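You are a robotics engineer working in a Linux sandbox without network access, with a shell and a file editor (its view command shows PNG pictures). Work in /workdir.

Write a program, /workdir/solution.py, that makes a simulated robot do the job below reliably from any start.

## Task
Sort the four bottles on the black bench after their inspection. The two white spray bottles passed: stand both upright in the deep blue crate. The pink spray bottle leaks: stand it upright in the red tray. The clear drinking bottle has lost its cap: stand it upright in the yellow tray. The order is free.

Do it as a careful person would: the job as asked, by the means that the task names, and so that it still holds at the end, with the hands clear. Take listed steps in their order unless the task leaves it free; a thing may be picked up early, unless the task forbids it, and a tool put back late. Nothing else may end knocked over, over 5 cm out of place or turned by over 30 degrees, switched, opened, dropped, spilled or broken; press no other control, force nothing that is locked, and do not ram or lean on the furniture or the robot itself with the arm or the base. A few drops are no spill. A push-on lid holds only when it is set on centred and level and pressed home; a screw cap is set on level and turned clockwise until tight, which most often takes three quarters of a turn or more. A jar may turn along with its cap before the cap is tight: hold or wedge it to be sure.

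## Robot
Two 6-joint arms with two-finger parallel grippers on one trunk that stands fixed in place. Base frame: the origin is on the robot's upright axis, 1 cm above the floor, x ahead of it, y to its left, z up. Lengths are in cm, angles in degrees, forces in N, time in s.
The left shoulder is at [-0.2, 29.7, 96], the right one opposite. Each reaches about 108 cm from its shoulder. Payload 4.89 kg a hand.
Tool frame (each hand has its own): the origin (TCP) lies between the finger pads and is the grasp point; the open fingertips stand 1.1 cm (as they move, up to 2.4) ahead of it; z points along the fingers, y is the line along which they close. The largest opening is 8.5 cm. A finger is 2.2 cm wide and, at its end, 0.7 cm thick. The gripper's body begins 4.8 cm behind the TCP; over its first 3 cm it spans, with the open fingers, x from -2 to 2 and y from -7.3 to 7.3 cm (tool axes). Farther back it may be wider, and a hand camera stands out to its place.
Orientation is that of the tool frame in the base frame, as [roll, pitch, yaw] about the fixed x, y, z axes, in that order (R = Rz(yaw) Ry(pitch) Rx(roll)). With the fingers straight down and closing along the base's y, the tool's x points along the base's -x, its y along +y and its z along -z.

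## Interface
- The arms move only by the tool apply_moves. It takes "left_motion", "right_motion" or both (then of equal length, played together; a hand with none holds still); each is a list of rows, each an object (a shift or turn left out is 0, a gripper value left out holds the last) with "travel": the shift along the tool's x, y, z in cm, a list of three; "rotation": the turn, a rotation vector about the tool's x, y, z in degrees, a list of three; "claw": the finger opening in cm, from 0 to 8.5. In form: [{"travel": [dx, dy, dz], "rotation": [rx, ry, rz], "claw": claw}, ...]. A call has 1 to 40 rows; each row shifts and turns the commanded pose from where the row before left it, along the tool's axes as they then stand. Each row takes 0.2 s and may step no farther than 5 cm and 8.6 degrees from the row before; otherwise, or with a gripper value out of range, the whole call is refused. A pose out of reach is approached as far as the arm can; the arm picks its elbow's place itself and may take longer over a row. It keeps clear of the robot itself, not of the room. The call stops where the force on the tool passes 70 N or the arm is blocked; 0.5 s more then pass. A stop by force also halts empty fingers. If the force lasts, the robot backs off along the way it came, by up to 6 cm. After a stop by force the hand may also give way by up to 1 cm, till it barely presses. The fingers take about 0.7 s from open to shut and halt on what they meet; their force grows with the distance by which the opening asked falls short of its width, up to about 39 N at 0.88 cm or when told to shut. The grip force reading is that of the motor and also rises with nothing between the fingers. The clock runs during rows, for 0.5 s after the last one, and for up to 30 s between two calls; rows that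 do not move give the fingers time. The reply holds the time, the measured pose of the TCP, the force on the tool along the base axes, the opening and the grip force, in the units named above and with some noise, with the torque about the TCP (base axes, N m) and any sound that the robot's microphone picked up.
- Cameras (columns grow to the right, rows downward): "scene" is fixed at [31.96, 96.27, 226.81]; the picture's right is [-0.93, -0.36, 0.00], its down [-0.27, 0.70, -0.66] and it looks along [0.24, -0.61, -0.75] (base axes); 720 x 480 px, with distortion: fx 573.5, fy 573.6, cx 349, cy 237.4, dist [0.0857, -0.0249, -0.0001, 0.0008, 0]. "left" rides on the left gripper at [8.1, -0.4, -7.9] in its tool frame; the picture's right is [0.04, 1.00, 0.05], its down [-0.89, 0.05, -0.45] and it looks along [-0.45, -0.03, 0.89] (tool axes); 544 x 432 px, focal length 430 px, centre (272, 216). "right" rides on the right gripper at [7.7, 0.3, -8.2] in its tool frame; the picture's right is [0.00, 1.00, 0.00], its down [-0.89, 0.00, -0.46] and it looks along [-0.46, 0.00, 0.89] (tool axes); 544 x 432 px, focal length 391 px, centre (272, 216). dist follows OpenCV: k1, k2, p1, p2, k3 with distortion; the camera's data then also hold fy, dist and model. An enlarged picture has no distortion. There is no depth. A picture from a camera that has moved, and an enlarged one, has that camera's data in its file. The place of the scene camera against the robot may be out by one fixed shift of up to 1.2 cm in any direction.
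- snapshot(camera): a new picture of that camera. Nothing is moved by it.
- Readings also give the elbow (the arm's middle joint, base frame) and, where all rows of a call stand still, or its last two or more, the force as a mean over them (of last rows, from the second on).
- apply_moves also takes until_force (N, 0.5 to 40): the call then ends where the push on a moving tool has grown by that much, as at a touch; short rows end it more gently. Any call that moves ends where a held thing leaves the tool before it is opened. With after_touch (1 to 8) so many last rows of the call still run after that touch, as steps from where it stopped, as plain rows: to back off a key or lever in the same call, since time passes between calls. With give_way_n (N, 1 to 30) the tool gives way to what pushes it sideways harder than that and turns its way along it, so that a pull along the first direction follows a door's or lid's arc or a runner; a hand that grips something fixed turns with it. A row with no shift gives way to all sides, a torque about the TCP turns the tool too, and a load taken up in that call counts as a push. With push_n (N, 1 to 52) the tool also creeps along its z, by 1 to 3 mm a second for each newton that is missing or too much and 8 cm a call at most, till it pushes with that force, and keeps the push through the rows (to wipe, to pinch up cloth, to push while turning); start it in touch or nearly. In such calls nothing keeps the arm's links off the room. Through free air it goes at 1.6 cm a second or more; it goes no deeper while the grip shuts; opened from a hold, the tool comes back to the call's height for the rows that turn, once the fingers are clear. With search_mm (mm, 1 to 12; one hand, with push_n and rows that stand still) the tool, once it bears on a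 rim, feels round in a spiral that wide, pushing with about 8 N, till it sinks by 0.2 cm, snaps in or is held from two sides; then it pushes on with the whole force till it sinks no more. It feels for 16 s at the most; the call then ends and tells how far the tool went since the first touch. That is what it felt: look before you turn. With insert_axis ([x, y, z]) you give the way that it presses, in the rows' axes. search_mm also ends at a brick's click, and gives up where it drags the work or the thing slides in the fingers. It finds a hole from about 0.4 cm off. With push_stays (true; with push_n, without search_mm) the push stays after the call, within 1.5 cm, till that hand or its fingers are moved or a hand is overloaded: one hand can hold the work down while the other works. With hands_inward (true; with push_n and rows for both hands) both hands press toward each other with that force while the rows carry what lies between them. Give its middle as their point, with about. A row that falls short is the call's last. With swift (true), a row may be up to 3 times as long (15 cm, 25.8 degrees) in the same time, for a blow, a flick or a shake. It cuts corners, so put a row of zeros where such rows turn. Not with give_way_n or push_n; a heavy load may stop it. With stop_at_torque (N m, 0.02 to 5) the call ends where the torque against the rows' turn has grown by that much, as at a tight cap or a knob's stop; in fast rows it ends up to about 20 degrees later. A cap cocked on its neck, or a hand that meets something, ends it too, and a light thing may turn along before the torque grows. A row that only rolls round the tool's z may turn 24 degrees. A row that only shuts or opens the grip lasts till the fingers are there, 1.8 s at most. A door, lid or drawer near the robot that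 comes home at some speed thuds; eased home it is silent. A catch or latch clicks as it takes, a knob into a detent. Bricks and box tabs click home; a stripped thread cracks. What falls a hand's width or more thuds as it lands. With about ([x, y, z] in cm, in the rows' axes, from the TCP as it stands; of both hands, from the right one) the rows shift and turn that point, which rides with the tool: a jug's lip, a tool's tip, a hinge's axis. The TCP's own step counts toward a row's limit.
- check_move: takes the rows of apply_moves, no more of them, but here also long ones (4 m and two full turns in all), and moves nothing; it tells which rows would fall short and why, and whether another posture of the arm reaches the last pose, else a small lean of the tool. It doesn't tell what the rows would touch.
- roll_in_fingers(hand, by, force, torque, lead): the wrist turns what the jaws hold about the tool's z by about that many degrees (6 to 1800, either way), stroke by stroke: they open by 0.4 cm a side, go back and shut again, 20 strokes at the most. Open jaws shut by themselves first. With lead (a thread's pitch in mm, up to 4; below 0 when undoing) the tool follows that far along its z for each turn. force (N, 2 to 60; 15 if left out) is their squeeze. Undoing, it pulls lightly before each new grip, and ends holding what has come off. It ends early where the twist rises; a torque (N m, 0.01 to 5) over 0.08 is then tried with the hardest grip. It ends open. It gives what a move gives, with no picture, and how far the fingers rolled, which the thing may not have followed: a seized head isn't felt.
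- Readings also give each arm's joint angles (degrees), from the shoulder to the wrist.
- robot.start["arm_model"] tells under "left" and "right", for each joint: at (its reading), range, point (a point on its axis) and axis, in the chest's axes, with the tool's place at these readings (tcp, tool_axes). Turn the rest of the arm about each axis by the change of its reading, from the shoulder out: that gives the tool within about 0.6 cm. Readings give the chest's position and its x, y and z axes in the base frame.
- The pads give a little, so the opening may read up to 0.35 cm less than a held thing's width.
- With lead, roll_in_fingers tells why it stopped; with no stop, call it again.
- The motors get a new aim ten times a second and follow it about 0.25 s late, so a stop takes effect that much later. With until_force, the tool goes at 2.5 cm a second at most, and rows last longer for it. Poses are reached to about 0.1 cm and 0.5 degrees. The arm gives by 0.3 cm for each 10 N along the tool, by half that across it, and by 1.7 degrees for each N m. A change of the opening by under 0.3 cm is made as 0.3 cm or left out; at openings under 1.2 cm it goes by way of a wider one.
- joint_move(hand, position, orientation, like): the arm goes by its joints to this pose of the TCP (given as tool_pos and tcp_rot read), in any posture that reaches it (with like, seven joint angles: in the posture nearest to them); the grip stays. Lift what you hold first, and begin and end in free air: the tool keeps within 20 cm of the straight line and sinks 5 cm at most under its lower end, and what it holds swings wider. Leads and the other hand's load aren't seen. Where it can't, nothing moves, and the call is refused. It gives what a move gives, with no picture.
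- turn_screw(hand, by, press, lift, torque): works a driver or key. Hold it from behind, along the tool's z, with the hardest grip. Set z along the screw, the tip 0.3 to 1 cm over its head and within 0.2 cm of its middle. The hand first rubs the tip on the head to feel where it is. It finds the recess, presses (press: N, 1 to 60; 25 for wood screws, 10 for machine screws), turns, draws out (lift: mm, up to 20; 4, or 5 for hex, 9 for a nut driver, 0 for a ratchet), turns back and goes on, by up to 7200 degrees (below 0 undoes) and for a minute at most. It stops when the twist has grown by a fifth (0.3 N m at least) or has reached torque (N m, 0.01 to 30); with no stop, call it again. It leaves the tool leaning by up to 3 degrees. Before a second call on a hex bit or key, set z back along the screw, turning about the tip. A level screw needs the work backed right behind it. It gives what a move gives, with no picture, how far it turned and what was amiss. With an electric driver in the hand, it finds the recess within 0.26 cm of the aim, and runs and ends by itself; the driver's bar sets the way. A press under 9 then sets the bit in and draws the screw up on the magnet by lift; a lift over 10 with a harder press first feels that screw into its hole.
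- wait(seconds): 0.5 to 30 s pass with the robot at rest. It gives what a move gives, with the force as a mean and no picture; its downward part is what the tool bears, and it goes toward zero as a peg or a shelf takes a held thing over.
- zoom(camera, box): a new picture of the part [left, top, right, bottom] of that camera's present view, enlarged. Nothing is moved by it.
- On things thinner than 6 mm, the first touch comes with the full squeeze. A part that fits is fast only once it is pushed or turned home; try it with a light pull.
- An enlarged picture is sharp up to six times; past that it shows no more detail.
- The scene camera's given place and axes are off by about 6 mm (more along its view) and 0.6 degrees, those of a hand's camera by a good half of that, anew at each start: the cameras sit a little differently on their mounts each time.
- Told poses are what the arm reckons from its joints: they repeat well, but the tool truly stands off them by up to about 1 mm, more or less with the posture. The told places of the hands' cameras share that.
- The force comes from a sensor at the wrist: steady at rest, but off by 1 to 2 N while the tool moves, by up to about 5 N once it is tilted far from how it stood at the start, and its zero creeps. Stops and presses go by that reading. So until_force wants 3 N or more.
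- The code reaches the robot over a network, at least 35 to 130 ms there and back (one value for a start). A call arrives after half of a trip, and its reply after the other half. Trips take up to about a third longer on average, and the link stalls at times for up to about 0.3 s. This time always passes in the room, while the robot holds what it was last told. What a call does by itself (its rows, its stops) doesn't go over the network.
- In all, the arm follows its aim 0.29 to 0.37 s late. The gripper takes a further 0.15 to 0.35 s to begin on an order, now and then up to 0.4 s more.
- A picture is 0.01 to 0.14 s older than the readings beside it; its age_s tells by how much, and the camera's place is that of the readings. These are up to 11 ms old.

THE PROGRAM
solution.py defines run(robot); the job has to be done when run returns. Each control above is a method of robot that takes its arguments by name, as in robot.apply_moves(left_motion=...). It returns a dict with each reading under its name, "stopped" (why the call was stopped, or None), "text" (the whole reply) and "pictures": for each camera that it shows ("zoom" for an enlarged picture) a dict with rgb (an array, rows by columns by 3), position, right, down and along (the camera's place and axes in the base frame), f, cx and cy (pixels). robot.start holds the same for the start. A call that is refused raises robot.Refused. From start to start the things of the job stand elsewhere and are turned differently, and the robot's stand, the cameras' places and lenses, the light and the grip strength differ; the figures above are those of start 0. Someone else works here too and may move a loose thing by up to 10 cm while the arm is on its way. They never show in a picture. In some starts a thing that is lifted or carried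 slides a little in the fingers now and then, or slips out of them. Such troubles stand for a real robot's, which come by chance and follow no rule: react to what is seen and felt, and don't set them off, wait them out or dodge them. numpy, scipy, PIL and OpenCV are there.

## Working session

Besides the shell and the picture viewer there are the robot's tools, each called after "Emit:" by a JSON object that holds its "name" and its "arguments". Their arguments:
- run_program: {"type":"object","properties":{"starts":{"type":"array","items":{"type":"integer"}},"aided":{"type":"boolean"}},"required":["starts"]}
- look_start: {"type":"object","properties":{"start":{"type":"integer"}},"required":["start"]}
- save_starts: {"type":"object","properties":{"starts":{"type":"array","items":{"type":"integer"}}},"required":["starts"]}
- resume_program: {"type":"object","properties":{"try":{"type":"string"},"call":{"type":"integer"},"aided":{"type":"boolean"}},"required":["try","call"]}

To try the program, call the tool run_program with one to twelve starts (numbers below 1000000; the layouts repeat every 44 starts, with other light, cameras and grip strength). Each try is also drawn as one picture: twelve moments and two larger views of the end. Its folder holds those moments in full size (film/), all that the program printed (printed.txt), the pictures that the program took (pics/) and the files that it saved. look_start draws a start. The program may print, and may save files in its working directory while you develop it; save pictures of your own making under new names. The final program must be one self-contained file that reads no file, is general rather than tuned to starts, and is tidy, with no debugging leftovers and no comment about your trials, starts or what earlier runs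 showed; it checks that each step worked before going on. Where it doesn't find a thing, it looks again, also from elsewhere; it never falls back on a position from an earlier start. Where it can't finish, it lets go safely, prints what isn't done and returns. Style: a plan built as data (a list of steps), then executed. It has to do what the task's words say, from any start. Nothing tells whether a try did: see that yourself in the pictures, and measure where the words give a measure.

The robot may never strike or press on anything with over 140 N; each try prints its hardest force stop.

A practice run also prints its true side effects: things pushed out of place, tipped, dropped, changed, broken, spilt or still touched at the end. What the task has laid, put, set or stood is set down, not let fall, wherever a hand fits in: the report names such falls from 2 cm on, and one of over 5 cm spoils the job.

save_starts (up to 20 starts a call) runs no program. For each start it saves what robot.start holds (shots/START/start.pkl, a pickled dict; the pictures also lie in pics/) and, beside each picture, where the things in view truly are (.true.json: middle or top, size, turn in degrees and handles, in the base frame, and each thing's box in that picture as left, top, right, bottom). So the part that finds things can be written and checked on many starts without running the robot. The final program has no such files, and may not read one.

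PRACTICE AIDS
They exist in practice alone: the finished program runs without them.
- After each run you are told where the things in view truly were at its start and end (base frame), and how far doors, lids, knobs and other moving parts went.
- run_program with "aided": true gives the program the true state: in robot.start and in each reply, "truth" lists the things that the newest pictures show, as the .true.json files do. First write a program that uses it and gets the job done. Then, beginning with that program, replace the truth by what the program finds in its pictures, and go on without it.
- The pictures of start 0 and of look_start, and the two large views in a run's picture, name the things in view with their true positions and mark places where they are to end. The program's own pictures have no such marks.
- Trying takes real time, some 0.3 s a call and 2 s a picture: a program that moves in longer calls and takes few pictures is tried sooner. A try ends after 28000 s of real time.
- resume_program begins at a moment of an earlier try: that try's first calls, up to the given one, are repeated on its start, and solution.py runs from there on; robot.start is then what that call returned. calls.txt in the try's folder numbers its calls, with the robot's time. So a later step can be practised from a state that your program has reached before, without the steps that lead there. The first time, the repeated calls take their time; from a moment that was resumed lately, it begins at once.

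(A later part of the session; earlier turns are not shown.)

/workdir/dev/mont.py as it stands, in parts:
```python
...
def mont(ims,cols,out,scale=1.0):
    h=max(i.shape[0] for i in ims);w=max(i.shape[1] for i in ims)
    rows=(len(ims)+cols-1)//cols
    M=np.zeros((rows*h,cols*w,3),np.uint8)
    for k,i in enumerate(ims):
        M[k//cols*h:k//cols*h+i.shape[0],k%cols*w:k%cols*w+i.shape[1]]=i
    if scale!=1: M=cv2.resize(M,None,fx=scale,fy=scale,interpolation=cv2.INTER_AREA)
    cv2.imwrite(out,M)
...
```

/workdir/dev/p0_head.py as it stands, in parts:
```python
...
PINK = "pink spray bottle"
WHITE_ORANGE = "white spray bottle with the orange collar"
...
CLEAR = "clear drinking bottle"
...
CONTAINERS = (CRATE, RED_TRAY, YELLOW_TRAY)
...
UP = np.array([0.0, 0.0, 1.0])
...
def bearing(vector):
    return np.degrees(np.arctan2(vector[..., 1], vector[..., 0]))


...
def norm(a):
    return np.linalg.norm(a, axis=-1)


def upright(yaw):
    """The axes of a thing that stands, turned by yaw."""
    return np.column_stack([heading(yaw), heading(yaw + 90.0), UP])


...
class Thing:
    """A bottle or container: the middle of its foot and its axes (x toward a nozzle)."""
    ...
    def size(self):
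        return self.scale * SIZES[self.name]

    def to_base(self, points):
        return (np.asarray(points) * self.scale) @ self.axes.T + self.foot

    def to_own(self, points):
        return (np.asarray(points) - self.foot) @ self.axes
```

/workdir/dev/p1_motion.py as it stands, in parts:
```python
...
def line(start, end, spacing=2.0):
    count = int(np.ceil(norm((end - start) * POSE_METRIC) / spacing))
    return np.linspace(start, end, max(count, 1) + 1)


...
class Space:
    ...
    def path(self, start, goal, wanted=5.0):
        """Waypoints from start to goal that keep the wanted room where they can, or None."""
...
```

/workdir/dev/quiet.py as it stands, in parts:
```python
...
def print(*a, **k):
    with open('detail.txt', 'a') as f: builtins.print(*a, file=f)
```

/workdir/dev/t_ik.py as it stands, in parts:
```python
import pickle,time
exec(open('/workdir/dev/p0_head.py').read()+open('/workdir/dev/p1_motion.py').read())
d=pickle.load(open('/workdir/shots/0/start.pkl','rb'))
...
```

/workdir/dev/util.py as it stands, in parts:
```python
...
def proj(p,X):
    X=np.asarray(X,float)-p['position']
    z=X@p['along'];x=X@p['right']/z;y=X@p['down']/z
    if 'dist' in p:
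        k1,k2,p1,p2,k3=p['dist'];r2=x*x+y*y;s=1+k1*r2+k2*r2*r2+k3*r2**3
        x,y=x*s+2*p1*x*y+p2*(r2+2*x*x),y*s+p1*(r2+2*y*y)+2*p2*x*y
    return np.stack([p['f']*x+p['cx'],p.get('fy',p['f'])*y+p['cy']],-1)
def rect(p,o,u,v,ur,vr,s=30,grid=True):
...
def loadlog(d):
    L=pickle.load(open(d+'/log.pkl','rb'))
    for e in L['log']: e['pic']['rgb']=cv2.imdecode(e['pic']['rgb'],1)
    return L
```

```bash
cd /workdir && cat dev/p3_plan.py dev/truth.py dev/aided1.py dev/util.py dev/mont.py dev/quiet.py
```

```text
# ---------------------------------------------------------------- planning

TILTS = np.array([28.0, 36.0, 45.0, 55.0, 67.0, 82.0])
TILT_MERIT = np.array([-0.7, -0.25, 0.0, 0.0, -0.1, -0.2])
AZIMUTHS = np.arange(-180.0, 180.0, 15.0)
PAD_AHEAD = 0.7       # the middle of the shut pads lies this far ahead of the TCP
STAND_OFF = 10.0      # the hand comes in, and leaves, straight over this distance
OPEN_GAP = 7.0
RELEASE_GAP = 6.0
AMPLE_ROOM = 3.5
LIFT = 5.0


def grip_point(bottle):
    """A spray bottle is held by the flat sides of its head, the clear one by its neck."""
    return bottle.to_base((0.0, 0.0, 19.8) if bottle.name == CLEAR else (0.0, 0.0, 25.0))


def grip_pose(point, azimuth, tilt):
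    azimuth = np.asarray(azimuth, float)[..., None]
    pose = np.zeros(np.broadcast_shapes(np.shape(point)[:-1], azimuth.shape[:-1]) + (5,))
    pose[..., :3], pose[..., 3:4], pose[..., 4] = point, azimuth, tilt
    return backed(pose, PAD_AHEAD)


def grip_azimuths(bottle):
    return AZIMUTHS if bottle.name == CLEAR else bottle.yaw + np.array([0.0, 180.0])


@dataclass
class Bench:
    """The bench top: its height, the direction from its front to its back, and both edges."""
    height: float
    facing: float
    front: float
    back: float
    bare: np.ndarray = None      # places with bare top all round
    clutter: list = field(default_factory=list)

    def blocks(self):
        inward = heading(self.facing)
        top = block(inward * (self.front + 50) + UP * (self.height - 25), self.facing, (50, 300, 25))
        curtain = block(inward * (self.back + 26) + UP * 150, self.facing, (20, 300, 150))
        return [top, curtain] + self.clutter


@dataclass
class Move:
    """One bottle taken by one hand to a container, or to a bare spot if container is None."""
    bottle: str
    hand: str
    azimuth: float
    tilt: float
    container: str
    spot: np.ndarray
    end_azimuth: float
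    merit: float


class Planner:
    """Chooses hands, grips, spots and their order for one state of the bench."""

    def __init__(self, arms, rests, bench, things):
        self.arms, self.rests, self.bench, self.things = arms, rests, bench, things

    def space(self, hand, tool_spheres, without=None, other_pose=None, bench_top=True):
        other = HANDS[1 - HANDS.index(hand)]
        blocks = FIXED_BLOCKS + self.bench.blocks()[0 if bench_top else 1:]
        blocks += [b for name, thing in self.things.items() if name != without for b in thing_blocks(thing)]
        other_pose = self.rests[other] if other_pose is None else other_pose
        return Space(self.arms[hand], blocks, self.arms[other].spheres(other_pose), tool_spheres)

    def container_at(self, foot, margin=0.0):
        for name in CONTAINERS:
            thing = self.things.get(name)
            if thing and np.all(np.abs(thing.to_own(foot)[:2]) < thing.size[:2] / 2 - margin):
                return name
        return None

    def is_sorted(self, name):
        bottle = self.things.get(name)
        return bool(bottle) and bottle.lean < 8 and self.container_at(bottle.foot, 2.0) == GOALS[name]

    def rise_at(self, container):
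        """How far a bottle is raised to clear this container's rim, or the bench."""
        return self.things[container].size[2] + 3.5 if container else LIFT

    def spots(self, container):
        if container is None:
            return self.bench.bare
        thing = self.things[container]
        if container == CRATE:
            along, across = thing.size[:2] / 2 - 10.0
            places = [(x * along, y * across) for x in (-1, -0.7, 0.7, 1) for y in (-1, 0, 1)]
        else:
            places = [(0, 0), (-2, 0), (2, 0)]
        return np.array([thing.foot + thing.axes @ (x, y, CONTAINER_FLOOR) for x, y in places])

    def room_at(self, hand, bottle, feet, azimuths, container, tilts=TILTS):
        """The room for taking or leaving the bottle, by tilt, foot and azimuth."""
        arm = self.arms[hand]
        model = replace(bottle, foot=np.zeros(3), axes=np.eye(3))
        cover = np.vstack([bottle_spheres(model), bottle_spheres(replace(model, axes=upright(180.0)))[-3:]])
        empty = self.space(hand, hand_spheres(OPEN_GAP), bottle.name)
        rise = self.rise_at(container)
        rooms = []
        for tilt in tilts:
            load = in_tool(cover, grip_pose(grip_point(model), 0.0, tilt))
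            laden = self.space(hand, np.vstack([hand_spheres(3.0), load]), bottle.name, bench_top=False)
            poses = arm.facing(grip_pose(feet[:, None] + grip_point(model), azimuths, tilt))
            room = laden.clearance(shifted(poses, UP * rise))
            for space, shift, back in ((laden, 1.0, 0), (laden, rise / 2, 0), (empty, 0, 0),
                                       (empty, 0, STAND_OFF / 2), (empty, 0, STAND_OFF)):
                good = room > 0
                room[good] = np.minimum(room[good], space.clearance(backed(shifted(poses[good], UP * shift), back)))
            sideways = np.abs(poses[..., 3] - bearing(poses[..., :3] - arm.base))
            merit = (np.minimum(room, AMPLE_ROOM) + 0.05 * np.minimum(room, 8.0) - 0.4 * (sideways / 90.0) ** 2
                     + np.interp(tilt, TILTS, TILT_MERIT))
            rooms.append(np.where(room > 0.3, merit, -np.inf))
        return np.array(rooms)

    def grips(self, hand, bottle):
        """The merit of each grip on a bottle where it stands, by tilt and azimuth."""
        return self.room_at(hand, bottle, bottle.foot[None], grip_azimuths(bottle),
                            self.container_at(bottle.foot))[:, 0]

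    def best_move(self, hand, bottle, grips, container, places):
        """The best pair of a grip and a place that has a way between them, or None."""
        merit = np.minimum(grips.max(1)[:, None, None], places) + 0.1 * (grips.max(1)[:, None, None] + places)
        merit /= 1.2
        for _ in range(4):
            tilt, spot, turn = np.unravel_index(np.argmax(merit), merit.shape)
            if not np.isfinite(merit[tilt, spot, turn]):
                break
            move = Move(bottle.name, hand, grip_azimuths(bottle)[np.argmax(grips[tilt])], TILTS[tilt],
                        container, self.spots(container)[spot], AZIMUTHS[turn], merit[tilt, spot, turn])
            if self.has_way(move):
                return move
            merit[tilt] = -np.inf
        return None

    def has_way(self, move):
        bottle, arm = self.things[move.bottle], self.arms[move.hand]
        start = arm.facing(grip_pose(grip_point(bottle), move.azimuth, move.tilt))
        end = arm.facing(grip_pose(grip_point(bottle) - bottle.foot + move.spot, move.end_azimuth, move.tilt))
        spheres = np.vstack([hand_spheres(3.0), in_tool(bottle_spheres(bottle), start)])
        return self.space(move.hand, spheres, move.bottle).path(
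            shifted(start, UP * self.rise_at(self.container_at(bottle.foot))),
            shifted(end, UP * self.rise_at(move.container))) is not None

    def after(self, move):
        bottle = self.things[move.bottle]
        moved = replace(bottle, foot=move.spot, axes=upright(bottle.yaw + move.end_azimuth - move.azimuth))
        return Planner(self.arms, self.rests, self.bench, {**self.things, move.bottle: moved})

    def route(self, name, relay=True):
        """The moves that bring a bottle home: one, or two with a change of hands on the bench."""
        bottle, goal = self.things[name], GOALS[name]
        grips = {hand: self.grips(hand, bottle) for hand in HANDS}
        places = {hand: self.room_at(hand, bottle, self.spots(goal), AZIMUTHS, goal) for hand in HANDS}
        options = []
        for hand in sorted(HANDS, key=lambda h: -np.minimum(grips[h].max(1), places[h].max((1, 2))).max()):
            move = self.best_move(hand, bottle, grips[hand], goal, places[hand])
            if move:
                options.append((move.merit + 1.5, [move]))
                break
        if relay and len(self.bench.bare) and not (options and options[0][0] > AMPLE_ROOM - 0.3):
            for giver, taker in (HANDS, HANDS[::-1]):
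                moves = self.relay(bottle, giver, grips[giver], taker, places[taker])
                if moves:
                    options.append((min(move.merit for move in moves), moves))
        return max(options, key=lambda option: option[0])[1] if options else None

    def relay(self, bottle, giver, grips, taker, places):
        if not (np.isfinite(grips.max()) and np.isfinite(places.max())):
            return None
        onward = self.room_at(taker, bottle, self.bench.bare, AZIMUTHS, None)
        onward = np.minimum(onward, places.max((1, 2))[:, None, None]).max(0)
        if bottle.name == CLEAR:
            onward = onward.max(1, keepdims=True)
        else:
            onward = np.maximum(onward, np.roll(onward, len(AZIMUTHS) // 2, 1))
        stops = np.minimum(self.room_at(giver, bottle, self.bench.bare, AZIMUTHS, None), onward)
        first = self.best_move(giver, bottle, grips, None, stops)
        second = first and self.after(first).route(bottle.name, relay=False)
        return [first] + second if second else None

    def order(self, names, tries=8):
        """Moves for as many of these bottles as can be reached, in the order with most room."""
        best, best_rank = [], (0, -np.inf)
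        for count, moves in enumerate(self._orders(names)):
            rank = (len({move.bottle for move in moves}), min((move.merit for move in moves), default=0))
            if rank > best_rank:
                best, best_rank = moves, rank
            if best_rank >= (len(names), 2.0) or count >= tries:
                break
        return best

    def _orders(self, names):
        routes = [route for route in map(self.route, names) if route]
        if not routes:
            yield []
        for route in sorted(routes, key=lambda moves: len(moves) - min(move.merit for move in moves)):
            planner = self
            for move in route:
                planner = planner.after(move)
            for rest in planner._orders([name for name in names if name != route[0].bottle]):
                yield route + rest


def truth_things(lst, prev=None):
    """dev only: the truth list as Things"""
    def mk(name,t):
        yaw=t['yaw']+(180 if name in (PINK,WHITE_ORANGE,WHITE_TEAL) else 0)
        foot=np.array([*t['centre'][:2],t['foot_top_z'][0]])
        if name in (PINK,WHITE_ORANGE,WHITE_TEAL): foot=foot-0.28*heading(yaw)
        th=Thing(name,foot,upright(yaw))
        if name==CRATE: th.scale=np.array(t['size'])/SIZES[CRATE]
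        th.tilt=t['tilt']
        return th
    out={}
    groups={'spray bottle':[PINK,WHITE_ORANGE,WHITE_TEAL],'parts tray':[RED_TRAY,YELLOW_TRAY],'grey tote':[CRATE],'water bottle':[CLEAR]}
    for k,names in groups.items():
        ts=[t for t in lst if t['name']==k]
        if len(ts)==len(names):
            for n,t in zip(names,ts): out[n]=mk(n,t)
        elif prev:
            import itertools
            ns=min(itertools.combinations(names,len(ts)),key=lambda c:sum(norm(prev[n].foot[:2]-t['centre'][:2]) for n,t in zip(c,ts)))
            for n,t in zip(ns,ts): out[n]=mk(n,t)
    return out
def truth_bench(th):
    P=np.array([t.foot for t in th.values()])
    def width(a):
        d=P@heading(float(a));return np.ptp(d)
    a=min(range(-20,60),key=width) if th[CRATE].foot[1]>65 else 0
    d=P@heading(float(a));mid=(d.max()+d.min())/2 if np.ptp(d)>45 else d.min()+22
    b=Bench(P[0,2],float(a),mid-31,mid+31)
    g=np.array([heading(float(a))*u+heading(a+90.)*v+UP*b.height for u in np.arange(b.front+10,b.back-9,5) for v in np.arange(-40,25,5)])
    blocks=[k for n in CONTAINERS for k in [block(th[n].foot,th[n].yaw,th[n].size/2)]]
    g=g[(block_distance(g,blocks)>7)&~((g@heading(float(a))<b.front+32)&(g@heading(a+90.)<-20))]
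    b.bare=g
    return b
import pickle, time
class Job:
    def __init__(self, robot):
        self.robot, self.r = robot, robot.start
        self.arms = {h: Arm(h, robot.start) for h in HANDS}
        self.rests = {h: self.arms[h].around(20, 36, 44, 88) for h in HANDS}
        self.things = truth_things(robot.start['truth'])
        self.bench = truth_bench(self.things)
        self.log = []
    def frame(self, hand):
        return Rotation.from_euler('xyz', self.r[hand + '_tcp_rot'], degrees=True).as_matrix()
    def pose(self, hand):
        f = self.frame(hand); az = bearing(f[:, 1]) - 90
        return self.arms[hand].facing([*self.r[hand + '_tool_pos'], az, np.degrees(np.arctan2(-f[2, 2], f[:, 2] @ heading(az)))])
    def call(self, hand, rows, **kw):
        self.r = r = self.robot.apply_moves(**{hand + '_motion': rows}, **kw)
        extra = [l for l in r['text'].split('\n') if not l.startswith(('left_', 'right_', 'chest', 'clock', 'truth', 'stops so')) and 'joints allow' not in l and 'as much as was asked' not in l]
        if extra: print('   !!', r['clock'], extra)
        return r['stopped']
    def go(self, hand, way, stride=4.5, **kw):
        rows = motion_rows(np.array(self.r[hand + '_tool_pos']), self.frame(hand), [self.pose(hand)] + list(way), stride)
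        for k in range(0, len(rows), 40):
            if self.call(hand, rows[k:k + 40], **kw):
                if kw: return True
                raise Setback('stopped')
    def planner(self): return Planner(self.arms, self.rests, self.bench, self.things)
    def travel(self, hand, goal, spheres=None, without=None, stride=4.5):
        other = HANDS[1 - HANDS.index(hand)]
        sp = self.planner().space(hand, hand_spheres(self.r[hand + '_finger_gap']) if spheres is None else spheres, without, self.pose(other))
        way = sp.path(self.pose(hand), goal)
        if way is None: raise Setback('no way %s' % sp.clearance(np.array([self.pose(hand), goal])))
        self.go(hand, way[1:], stride)
    def snap(self, cam, tag):
        s = self.robot.snapshot(camera=cam)
        if cam == 'scene':
            new = truth_things(s['truth'], self.things)
            for n, t in new.items():
                o = self.things[n]
                if n != self.held and (norm(t.foot - o.foot) > 0.25 or abs(wrap(t.yaw - o.yaw)) > 2): print('   MOVED', tag, n, o.foot.round(1), t.foot.round(1), round(wrap(t.yaw - o.yaw)), 'tilt', t.tilt)
            self.things.update(new)
        p = dict(s['pictures'][cam]); p['rgb'] = cv2.imencode('.png', p['rgb'])[1]
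        self.log.append(dict(cam=cam, tag=tag, pic=p, held=self.held, r={k: v for k, v in self.r.items() if k not in ('pictures', 'truth', 'arm_model')}, truth=s['truth'],
                             things={n: (t.foot, t.yaw, t.scale, t.tilt) for n, t in self.things.items()}))
    def look(self, hand, tag, name):
        self.snap('scene', tag); self.snap(hand, tag)
        b = self.things[name]; p = self.pose(hand)
        off = (grip_point(b) - backed(p, -PAD_AHEAD)[:3]) @ upright(p[3])
        print('  ', tag, self.r['clock'], 'off', off.round(1), 'tilt', b.tilt, 'h %.1f' % (b.foot[2] - self.bench.height), 'gap', self.r[hand + '_finger_gap'], 'g', self.r[hand + '_grip_force'], 'Fz', self.r[hand + '_wrist_force'][2])
    held = None
    def do(self, m):
        hand, arm = m.hand, self.arms[m.hand]
        other = HANDS[1 - HANDS.index(hand)]
        print(m.bottle, hand, m.tilt, round(wrap(m.azimuth - self.things[m.bottle].yaw)), m.container)
        if norm(self.pose(other) - self.rests[other]) > 3: self.travel(other, self.rests[other])
        b = self.things[m.bottle]
        g = arm.facing(grip_pose(grip_point(b), m.azimuth, m.tilt))
        self.call(hand, [{'claw': OPEN_GAP}])
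        self.travel(hand, backed(g, STAND_OFF))
        for tag, nxt in (('standoff', backed(g, 5)), ('half', g), ('at', None)):
            self.look(hand, tag, b.name)
            if norm(self.things[b.name].foot - b.foot) > 0.5: raise Setback('moved')
            if nxt is not None: self.go(hand, [nxt], 2)
        self.held = b.name
        self.call(hand, [{'claw': 0}, {}])
        load = np.vstack([hand_spheres(3), in_tool(bottle_spheres(b), g)])
        pl = self.planner()
        try:
            self.go(hand, [shifted(g, UP * pl.rise_at(pl.container_at(b.foot)))], 2)
            self.look(hand, 'lifted', b.name)
            e = arm.facing(grip_pose(grip_point(b) - b.foot + m.spot, m.end_azimuth, m.tilt))
            c0 = m.container and self.things[m.container].foot
            self.travel(hand, shifted(e, UP * pl.rise_at(m.container)), load, b.name, 3)
            self.look(hand, 'over', b.name)
            if m.container and norm(self.things[m.container].foot - c0) > 0.5:
                e = shifted(e, self.things[m.container].foot - c0)
                self.travel(hand, shifted(e, UP * pl.rise_at(m.container)), load, b.name, 3)
            self.go(hand, [shifted(e, UP * 4)], 2)
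            self.go(hand, [shifted(e, -UP * 2)], 1, until_force=4)
            self.look(hand, 'down', b.name)
        except Setback:
            self.look(hand, 'trouble', b.name)
            self.r = self.robot.wait(seconds=2)
            self.look(hand, 'trouble2', b.name)
            raise
        self.held = None
        self.call(hand, [{'claw': RELEASE_GAP}])
        self.go(hand, [backed(self.pose(hand), STAND_OFF)], 3)
        self.look(hand, 'left', b.name)
    def run(self):
        for h in HANDS:
            self.travel(h, self.rests[h])
        for h, angles in (('left', (55, 10, -35)), ('right', (-55, -20, 15))):
            for k, a in enumerate(angles):
                for rr, hh, t in ((36, 49, 88), (54, 53, 68))[::1 if k % 2 == 0 else -1]:
                    try:
                        self.travel(h, self.arms[h].around(a, rr, hh, t)); self.snap(h, 'survey')
                    except Setback as e: print('survey', h, a, e)
            self.travel(h, self.rests[h])
        self.snap('scene', 'survey')
        for _ in range(5):
            pl = self.planner()
            todo = [n for n in GOALS if not pl.is_sorted(n) and self.things[n].tilt < 10]
            try:
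                for m in pl.order(todo, 2): self.do(m)
                break
            except Setback as e:
                print('SETBACK', e)
                self.held = None
                for h in HANDS: self.call(h, [{'claw': OPEN_GAP}])
        print('sorted', [self.planner().is_sorted(n) and self.things[n].tilt < 5 for n in GOALS])
def run(robot):
    j = Job(robot)
    try: j.run()
    finally: pickle.dump(dict(log=j.log, start={k: v for k, v in robot.start.items()}), open('log.pkl', 'wb'))
import json,cv2,numpy as np,sys
sys.path.insert(0,'/workdir/dev')
from mont import mont
def load(f):
    d=json.load(open(f+'.json'))
    for k in ('position','right','down','along','dist'):
        if k in d: d[k]=np.array(d[k],float)
    d['rgb']=cv2.imread(f+'.png')[:,:,::-1].copy()
    return d
def proj(p,X):
    X=np.asarray(X,float)-p['position']
    z=X@p['along'];x=X@p['right']/z;y=X@p['down']/z
    if 'dist' in p:
        k1,k2,p1,p2,k3=p['dist'];r2=x*x+y*y;s=1+k1*r2+k2*r2*r2+k3*r2**3
        x,y=x*s+2*p1*x*y+p2*(r2+2*x*x),y*s+p1*(r2+2*y*y)+2*p2*x*y
    return np.stack([p['f']*x+p['cx'],p.get('fy',p['f'])*y+p['cy']],-1)
def rect(p,o,u,v,ur,vr,s=30,grid=True):
    a=np.arange(ur[0],ur[1],1/s);b=np.arange(vr[1],vr[0],-1/s)
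    X=np.array(o)+a[None,:,None]*np.array(u)+b[:,None,None]*np.array(v)
    m=proj(p,X).astype(np.float32)-0.5
    im=cv2.remap(p['rgb'][:,:,::-1].copy(),m[...,0],m[...,1],cv2.INTER_CUBIC)
    if grid:
        g=im.copy()
        for x in range(int(ur[0]),int(ur[1])+1):
            c=int((x-ur[0])*s);cv2.line(g,(c,0),(c,im.shape[0]),(0,0,255) if x%5==0 else (255,0,0),1)
        for y in range(int(vr[0]),int(vr[1])+1):
            c=int((vr[1]-y)*s);cv2.line(g,(0,c),(im.shape[1],c),(0,0,255) if y%5==0 else (255,0,0),1);cv2.putText(g,str(y),(0,c),0,0.4,(0,255,255),1)
        im=cv2.addWeighted(im,0.5,g,0.5,0)
    return im
import pickle,glob
def loadlog(d):
    L=pickle.load(open(d+'/log.pkl','rb'))
    for e in L['log']: e['pic']['rgb']=cv2.imdecode(e['pic']['rgb'],1)
    return L
import sys,cv2,numpy as np
def mont(ims,cols,out,scale=1.0):
    h=max(i.shape[0] for i in ims);w=max(i.shape[1] for i in ims)
    rows=(len(ims)+cols-1)//cols
    M=np.zeros((rows*h,cols*w,3),np.uint8)
    for k,i in enumerate(ims):
        M[k//cols*h:k//cols*h+i.shape[0],k%cols*w:k%cols*w+i.shape[1]]=i
    if scale!=1: M=cv2.resize(M,None,fx=scale,fy=scale,interpolation=cv2.INTER_AREA)
    cv2.imwrite(out,M)
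if __name__=='__main__':
    ims=[]
    for f in sys.argv[3:]:
        i=cv2.imread(f); cv2.putText(i,f.split('/')[-1][:-4],(5,18),0,0.6,(0,0,255),2); ims.append(i)
    mont(ims,int(sys.argv[1]),'/workdir/dev/v.png',float(sys.argv[2]))
import builtins
def print(*a, **k):
    with open('detail.txt', 'a') as f: builtins.print(*a, file=f)
```

```bash
cd /workdir && cat > /tmp/a.py <<'E'
import sys; sys.path.insert(0,'dev')
from util import *
L=loadlog('runs/006_start0')
print([(e['cam'],e['tag']) for e in L['log']][:30])
print(L['start'].keys()); print({k:(v if k!='rgb' else v.shape) for k,v in L['start']['pictures']['scene'].items()})
ims=[e['pic']['rgb'][:,:,::-1] for e in L['log'] if e['tag']=='survey' and e['cam']!='scene']
mont(ims,4,'dev/v.png',0.8)
cv2.imwrite('dev/v2.png',cv2.resize([e['pic']['rgb'][:,:,::-1] for e in L['log'] if e['tag']=='survey' and e['cam']=='scene'][0],None,fx=2,fy=2))
E
python3 /tmp/a.py
```

```text
[('left', 'survey'), ('left', 'survey'), ('left', 'survey'), ('left', 'survey'), ('left', 'survey'), ('left', 'survey'), ('right', 'survey'), ('right', 'survey'), ('right', 'survey'), ('right', 'survey'), ('right', 'survey'), ('right', 'survey'), ('scene', 'survey'), ('scene', 'standoff'), ('right', 'standoff'), ('scene', 'half'), ('right', 'half'), ('scene', 'at'), ('right', 'at'), ('scene', 'lifted'), ('right', 'lifted'), ('scene', 'over'), ('right', 'over'), ('scene', 'down'), ('right', 'down'), ('scene', 'left'), ('right', 'left'), ('scene', 'standoff'), ('right', 'standoff'), ('scene', 'half')]
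dict_keys(['stopped', 'text', 'clock', 'left_tool_pos', 'left_tcp_rot', 'left_wrist_force', 'left_torque', 'left_finger_gap', 'left_grip_force', 'left_joint angles', 'left_elbow', 'right_tool_pos', 'right_tcp_rot', 'right_wrist_force', 'right_torque', 'right_finger_gap', 'right_grip_force', 'right_joint angles', 'right_elbow', 'chest position', 'chest axes', 'truth', 'pictures', 'arm_model'])
{'position': array([ 31.96,  96.27, 226.81]), 'right': array([-0.9316, -0.3636,  0.    ]), 'down': array([-0.2739,  0.7019, -0.6575]), 'along': array([ 0.239 , -0.6125, -0.7534]), 'f': 573.5, 'cx': 349.0, 'cy': 237.4, 'fy': 573.6, 'dist': array([ 0.0857, -0.0249, -0.0001,  0.0008,  0.    ]), 'model': 'radial', 'age_s': 0.041, 'rgb': (480, 720, 3)}
```

View /workdir/dev/v.png

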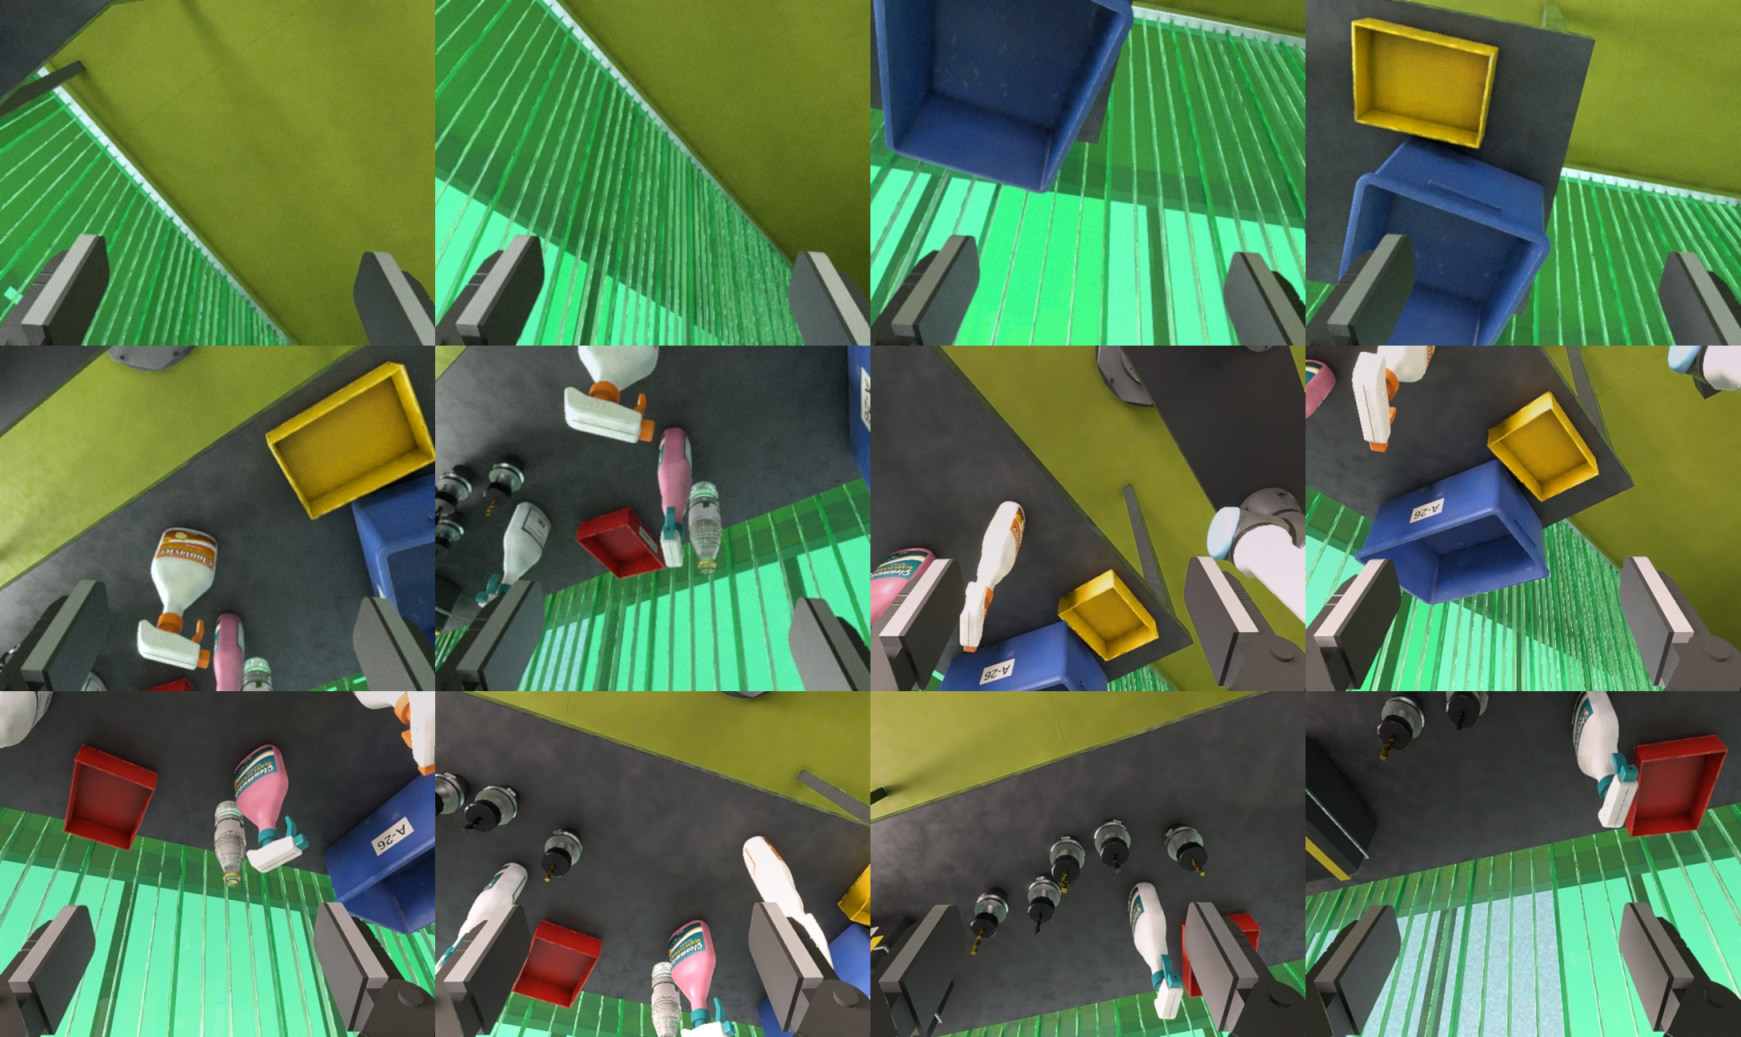

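View /workdir/dev/v2.png

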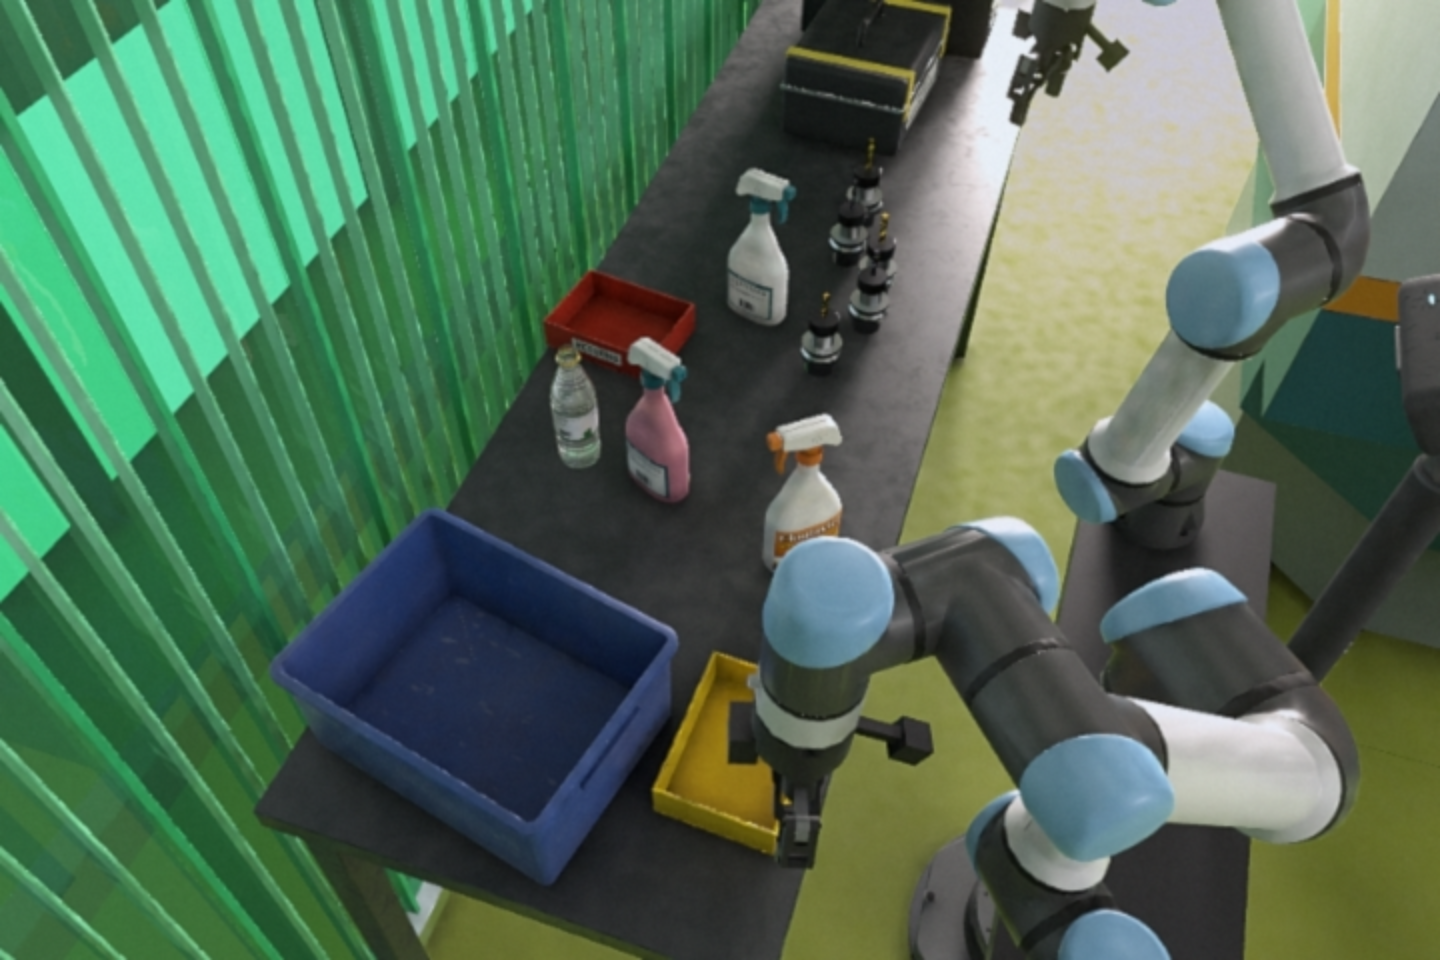

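```bash
cd /workdir && cat > dev/c_stats.py <<'E'
import sys; sys.path.insert(0,'dev')
from util import *
exec(open('dev/p0_head.py').read())
def balance(rgb):
    im=cv2.GaussianBlur(rgb,(0,0),0.8).astype(np.float32)+2
    s=np.log(im[::4,::4].reshape(-1,3)); s=s[(s.min(1)>np.log(25))&(s.max(1)<np.log(245))]
    ch=s-s.mean(1,keepdims=True); c=np.zeros(3)
    for r in (0.25,0.15,0.1,0.1):
        k=norm(ch-c)<r
        if k.sum()>50: c=np.median(ch[k],0)
    return im*np.exp(-c).astype(np.float32),c,np.exp(np.median(s[k].mean(1)))
S={}
for d in sorted(glob.glob('runs/00[56]*')):
    L=loadlog(d); out={}
    for e in L['log']:
        if e['tag'] not in('survey','standoff'): continue
        p=e['pic']; im,c,g=balance(p['rgb']); out.setdefault(e['cam'],[]).append([*c[[0,2]],g])
        hsv=cv2.cvtColor(im/255,cv2.COLOR_RGB2HSV)
        for n,(foot,yaw,sc,tilt) in e['things'].items():
            if tilt>5: continue
            t=Thing(n,foot,upright(yaw),sc)
            if n in CONTAINERS: pts={n:[(x*t.size[0]*.4,y*t.size[1]*.4,z*t.size[2]) for x in(-1,0,1) for y in (-1,0,1) for z in(.2,.8)]}
            elif n==CLEAR: pts={'clear':[(0,0,z) for z in (2,4,13,15)],'clabel':[(0,0,8)]}
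            else:
                a='orange' if n==WHITE_ORANGE else 'teal'
                pts={('pink' if n==PINK else 'white'):[(x,0,z) for x in(-2,0,2) for z in(11,13)],'head':[(x,0,25.3) for x in(-2,0,2)],a:[(5.3,0,25.7),(0,0,21)]}
            for k,P in pts.items():
                X=t.to_base(np.array(P)/(t.scale)); uv=proj(p,X).astype(int); ok=(uv>=0).all(1)&(uv[:,0]<im.shape[1])&(uv[:,1]<(im.shape[0] if e['cam']=='scene' else 270))&((X-p['position'])@p['along']>0)
                S.setdefault(k,[]).extend(np.column_stack([hsv[uv[ok,1],uv[ok,0]],np.full(ok.sum(),g/255)]))
        if e['tag']=='survey':
            r=np.random.default_rng(0); h=hsv.reshape(-1,3); S.setdefault('all',[]).extend(np.column_stack([h[r.integers(0,len(h),150)],np.full(150,g/255)]))
    print(d[5:],{k:(np.median(v,0).round(2).tolist(),np.std(v,0).round(2).tolist()) for k,v in out.items()})
ims=[]
for k,v in S.items():
    v=np.array(v); im=np.full((220,620,3),255,np.uint8)
    for x in range(0,361,30): cv2.line(im,(x,20),(x,220),(220,220,220))
    for x in range(400,601,50): cv2.line(im,(x,20),(x,220),(220,220,220))
    for y in range(20,221,40): cv2.line(im,(0,y),(620,y),(220,220,220))
    for h,s,val,g in v:
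        cv2.circle(im,(int((h+60)%360),int(220-s*200)),0,(0,0,0),-1); cv2.circle(im,(int(400+min(val,1.05)*200),int(220-s*200)),0,(200,0,0),-1)
    cv2.putText(im,k,(5,15),0,.5,(0,0,255)); ims.append(im)
mont(ims,3,'dev/v.png')
E
python3 dev/c_stats.py
```

```text
005_start13 {'left': ([0.03999999910593033, -0.09000000357627869, 70.44999694824219], [0.009999999776482582, 0.009999999776482582, 10.569999694824219]), 'right': ([0.05000000074505806, -0.10000000149011612, 68.18000030517578], [0.009999999776482582, 0.009999999776482582, 37.88999938964844]), 'scene': ([0.03999999910593033, -0.05000000074505806, 69.41999816894531], [0.0, 0.0, 0.9800000190734863])}
005_start4 {'left': ([0.05000000074505806, -0.05000000074505806, 74.66000366210938], [0.05999999865889549, 0.019999999552965164, 49.619998931884766]), 'right': ([0.11999999731779099, -0.14000000059604645, 81.6500015258789], [0.009999999776482582, 0.009999999776482582, 10.460000038146973]), 'scene': ([0.019999999552965164, -0.07999999821186066, 76.83000183105469], [0.0, 0.0, 1.3300000429153442])}
005_start5 {'left': ([0.0, -0.0, 86.62000274658203], [0.009999999776482582, 0.019999999552965164, 23.3700008392334]), 'right': ([0.019999999552965164, -0.07000000029802322, 85.56999969482422], [0.0, 0.009999999776482582, 8.420000076293945]), 'scene': ([0.0, 0.0, 85.0], [0.0, 0.0, 0.8500000238418579])}
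005_start8 {'left': ([-0.019999999552965164, 0.0, 75.98999786376953], [0.019999999552965164, 0.029999999329447746, 17.34000015258789]), 'right': ([-0.019999999552965164, -0.05000000074505806, 78.91999816894531], [0.019999999552965164, 0.009999999776482582, 6.860000133514404]), 'scene': ([-0.0, -0.07000000029802322, 72.52999877929688], [0.0, 0.0, 0.7799999713897705])}
006_start0 {'left': ([-0.07000000029802322, -0.0, 68.33000183105469], [0.029999999329447746, 0.019999999552965164, 10.0]), 'right': ([0.0, -0.029999999329447746, 64.66000366210938], [0.019999999552965164, 0.009999999776482582, 7.75]), 'scene': ([-0.009999999776482582, -0.009999999776482582, 71.81999969482422], [0.0, 0.0, 2.4200000762939453])}
006_start11 {'left': ([0.019999999552965164, -0.05999999865889549, 81.77999877929688], [0.009999999776482582, 0.019999999552965164, 15.619999885559082]), 'right': ([0.09000000357627869, -0.11999999731779099, 70.44999694824219], [0.05999999865889549, 0.03999999910593033, 34.25]), 'scene': ([0.05000000074505806, -0.05999999865889549, 70.9000015258789], [0.0, 0.0, 6.710000038146973])}
006_start12 {'left': ([0.05999999865889549, -0.07000000029802322, 71.4800033569336], [0.009999999776482582, 0.019999999552965164, 12.119999885559082]), 'right': ([0.05000000074505806, -0.07999999821186066, 81.55999755859375], [0.0, 0.009999999776482582, 10.399999618530273]), 'scene': ([-0.009999999776482582, -0.05000000074505806, 57.2400016784668], [0.0, 0.0, 0.3199999928474426])}
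006_start14 {'left': ([0.0, 0.0, 71.30999755859375], [0.009999999776482582, 0.0, 7.019999980926514]), 'right': ([-0.019999999552965164, -0.009999999776482582, 67.30000305175781], [0.009999999776482582, 0.0, 8.729999542236328]), 'scene': ([0.0, -0.029999999329447746, 63.31999969482422], [0.0, 0.0, 2.5799999237060547])}
006_start17 {'left': ([-0.05999999865889549, 0.0, 67.56999969482422], [0.009999999776482582, 0.019999999552965164, 5.909999847412109]), 'right': ([-0.009999999776482582, 0.009999999776482582, 78.97000122070312], [0.009999999776482582, 0.009999999776482582, 28.0]), 'scene': ([-0.09000000357627869, 0.03999999910593033, 88.80000305175781], [0.0, 0.0, 1.0800000429153442])}
006_start2 {'left': ([0.019999999552965164, -0.05999999865889549, 84.88999938964844], [0.009999999776482582, 0.019999999552965164, 27.079999923706055]), 'right': ([-0.029999999329447746, -0.03999999910593033, 77.56999969482422], [0.009999999776482582, 0.009999999776482582, 18.90999984741211]), 'scene': ([0.009999999776482582, -0.05000000074505806, 85.44000244140625], [0.0, 0.0, 11.489999771118164])}
006_start21 {'left': ([-0.07999999821186066, -0.009999999776482582, 66.6500015258789], [0.019999999552965164, 0.019999999552965164, 4.349999904632568]), 'right': ([-0.05999999865889549, -0.019999999552965164, 88.20999908447266], [0.009999999776482582, 0.009999999776482582, 9.100000381469727]), 'scene': ([-0.019999999552965164, -0.009999999776482582, 77.9800033569336], [0.0, 0.0, 0.36000001430511475])}
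006_start24 {'left': ([0.009999999776482582, -0.019999999552965164, 82.12999725341797], [0.009999999776482582, 0.019999999552965164, 15.449999809265137]), 'right': ([-0.0, -0.019999999552965164, 80.33000183105469], [0.009999999776482582, 0.009999999776482582, 10.569999694824219]), 'scene': ([-0.029999999329447746, 0.05999999865889549, 91.9000015258789], [0.0, 0.0, 1.7599999904632568])}
006_start3 {'left': ([-0.009999999776482582, -0.009999999776482582, 65.98999786376953], [0.019999999552965164, 0.029999999329447746, 11.970000267028809]), 'right': ([0.05000000074505806, -0.10000000149011612, 67.86000061035156], [0.009999999776482582, 0.009999999776482582, 15.8100004196167]), 'scene': ([0.019999999552965164, -0.07999999821186066, 56.630001068115234], [0.0, 0.0, 1.4900000095367432])}
006_start6 {'left': ([-0.029999999329447746, 0.019999999552965164, 74.5999984741211], [0.009999999776482582, 0.019999999552965164, 29.90999984741211]), 'right': ([-0.029999999329447746, -0.009999999776482582, 82.62999725341797], [0.009999999776482582, 0.009999999776482582, 6.130000114440918]), 'scene': ([-0.019999999552965164, 0.0, 70.30999755859375], [0.0, 0.0, 9.65999984741211])}
006_start7 {'left': ([-0.019999999552965164, -0.029999999329447746, 87.13999938964844], [0.019999999552965164, 0.009999999776482582, 14.619999885559082]), 'right': ([0.07000000029802322, -0.07999999821186066, 78.56999969482422], [0.019999999552965164, 0.019999999552965164, 16.6200008392334]), 'scene': ([0.029999999329447746, -0.07999999821186066, 78.52999877929688], [0.0, 0.0, 0.75])}
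006_start9 {'left': ([-0.03999999910593033, -0.05999999865889549, 75.81999969482422], [0.009999999776482582, 0.019999999552965164, 11.59000015258789]), 'right': ([-0.019999999552965164, -0.029999999329447746, 69.44000244140625], [0.019999999552965164, 0.009999999776482582, 3.3399999141693115]), 'scene': ([0.03999999910593033, -0.07000000029802322, 62.279998779296875], [0.0, 0.0, 7.480000019073486])}
```

View /workdir/dev/v.png

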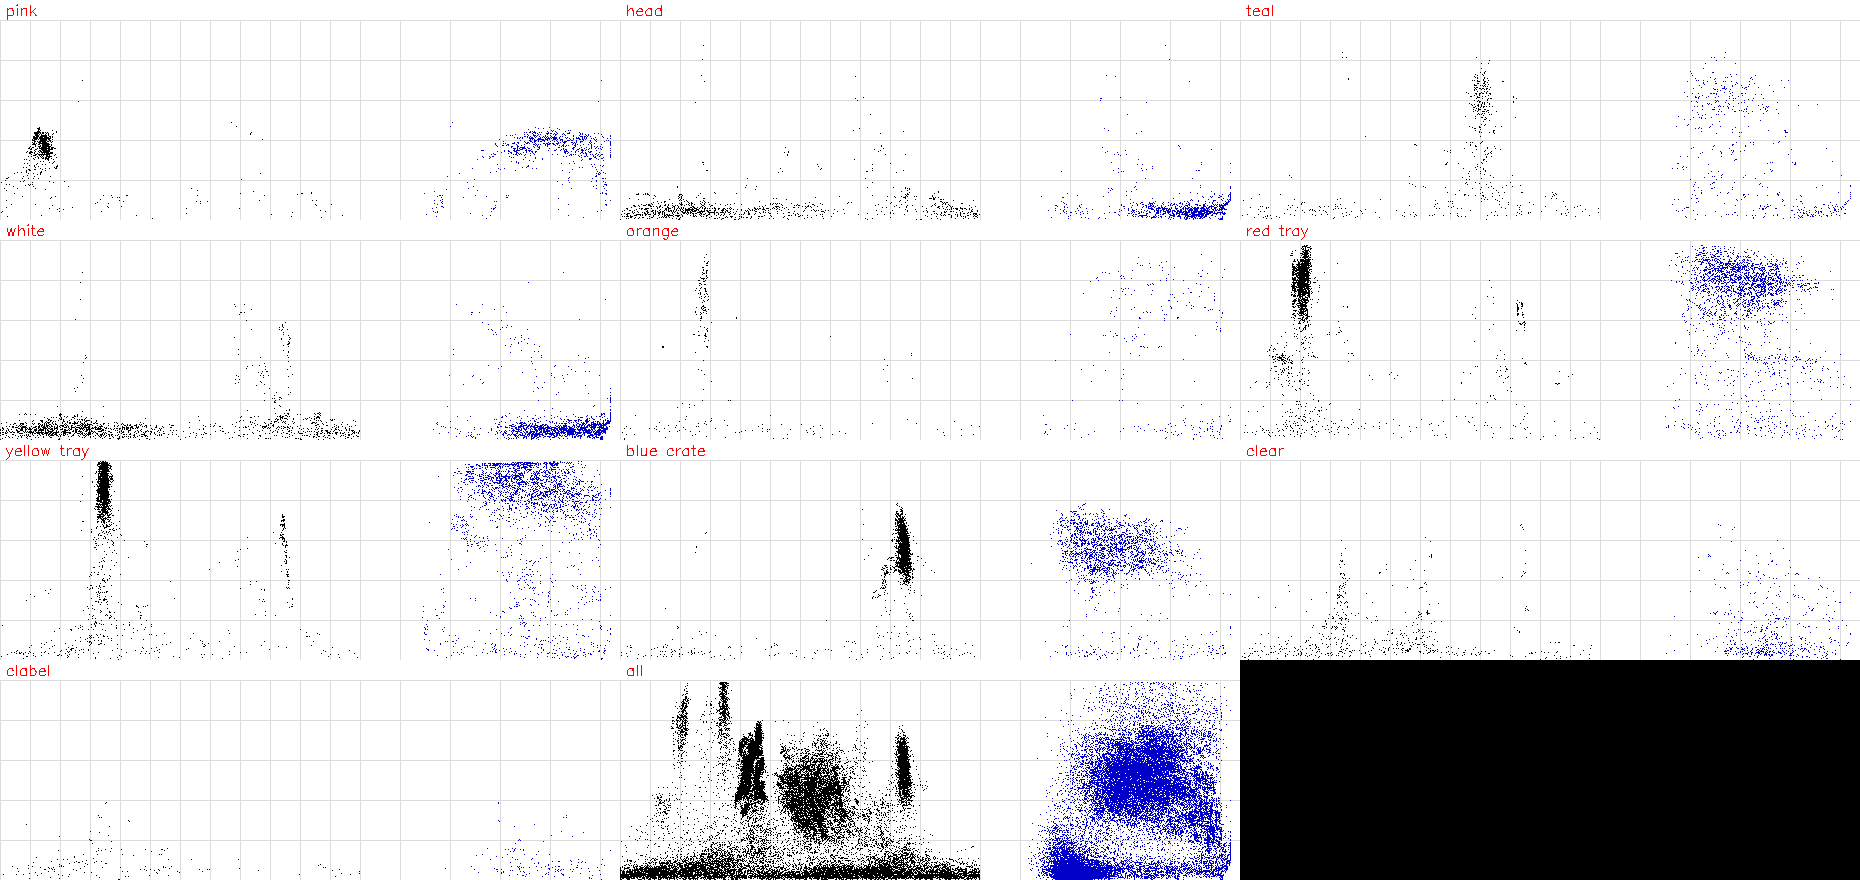

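```bash
cd /workdir && cat > /tmp/a.py <<'E'
import sys; sys.path.insert(0,'dev')
from util import *
exec(open('dev/p0_head.py').read())
# best side-on close views of spray heads and clear bottle
c=[]
for d in sorted(glob.glob('runs/009*'))+sorted(glob.glob('runs/006*'))[:6]:
    try: L=loadlog(d)
    except Exception as e: print(d,e); continue
    for e in L['log']:
        if e['cam']=='scene' or e['held']: continue
        p=e['pic']
        for n,(foot,yaw,sc,tilt) in e['things'].items():
            if n in CONTAINERS or tilt>1: continue
            t=Thing(n,foot,upright(yaw)); v=t.to_own(p['position'])-(0,0,22)
            X=t.to_base([(-4,0,27),(6,0,27),(0,0,14)]); uv=proj(p,X)
            if ((X-p['position'])@p['along']).min()<5 or uv.min()<0 or uv[:,0].max()>544 or uv[:,1].max()>432: continue
            if n==CLEAR: t.axes=upright(float(bearing(p['position']-foot))+90); v=t.to_own(p['position'])-(0,0,15)
            c.append((n==CLEAR,abs(v[1])/norm(v)-norm(v)/300,d,t,p))
ims=[]
for cl in (False,True):
  for _,s,d,t,p in sorted([k for k in c if k[0]==cl],key=lambda k:-k[1])[:6:2][:3-cl]:
    print(s,d,t.name,t.to_own(p['position']).round())
    ims.append(rect(p,t.foot,t.axes[:,0],UP,(-6,7),(0,29),28))
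mont(ims,5,'dev/v.png')
E
python3 /tmp/a.py
```

```text
runs/009_start13 [Errno 2] No such file or directory: 'runs/009_start13/log.pkl'
runs/009_start21 [Errno 2] No such file or directory: 'runs/009_start21/log.pkl'
runs/009_start5 [Errno 2] No such file or directory: 'runs/009_start5/log.pkl'
runs/009_start9 [Errno 2] No such file or directory: 'runs/009_start9/log.pkl'
0.8407743401374914 runs/006_start14 white spray bottle with the orange collar [ -5. -45.  24.]
0.8137812333053454 runs/006_start12 white spray bottle with the orange collar [-9. 21. 28.]
0.7921326862985846 runs/006_start11 white spray bottle with the orange collar [-11. -45.  32.]
0.8582364298066314 runs/006_start17 clear drinking bottle [ -0. -32.  23.]
0.8329104791288843 runs/006_start14 clear drinking bottle [  0. -21.  24.]
```

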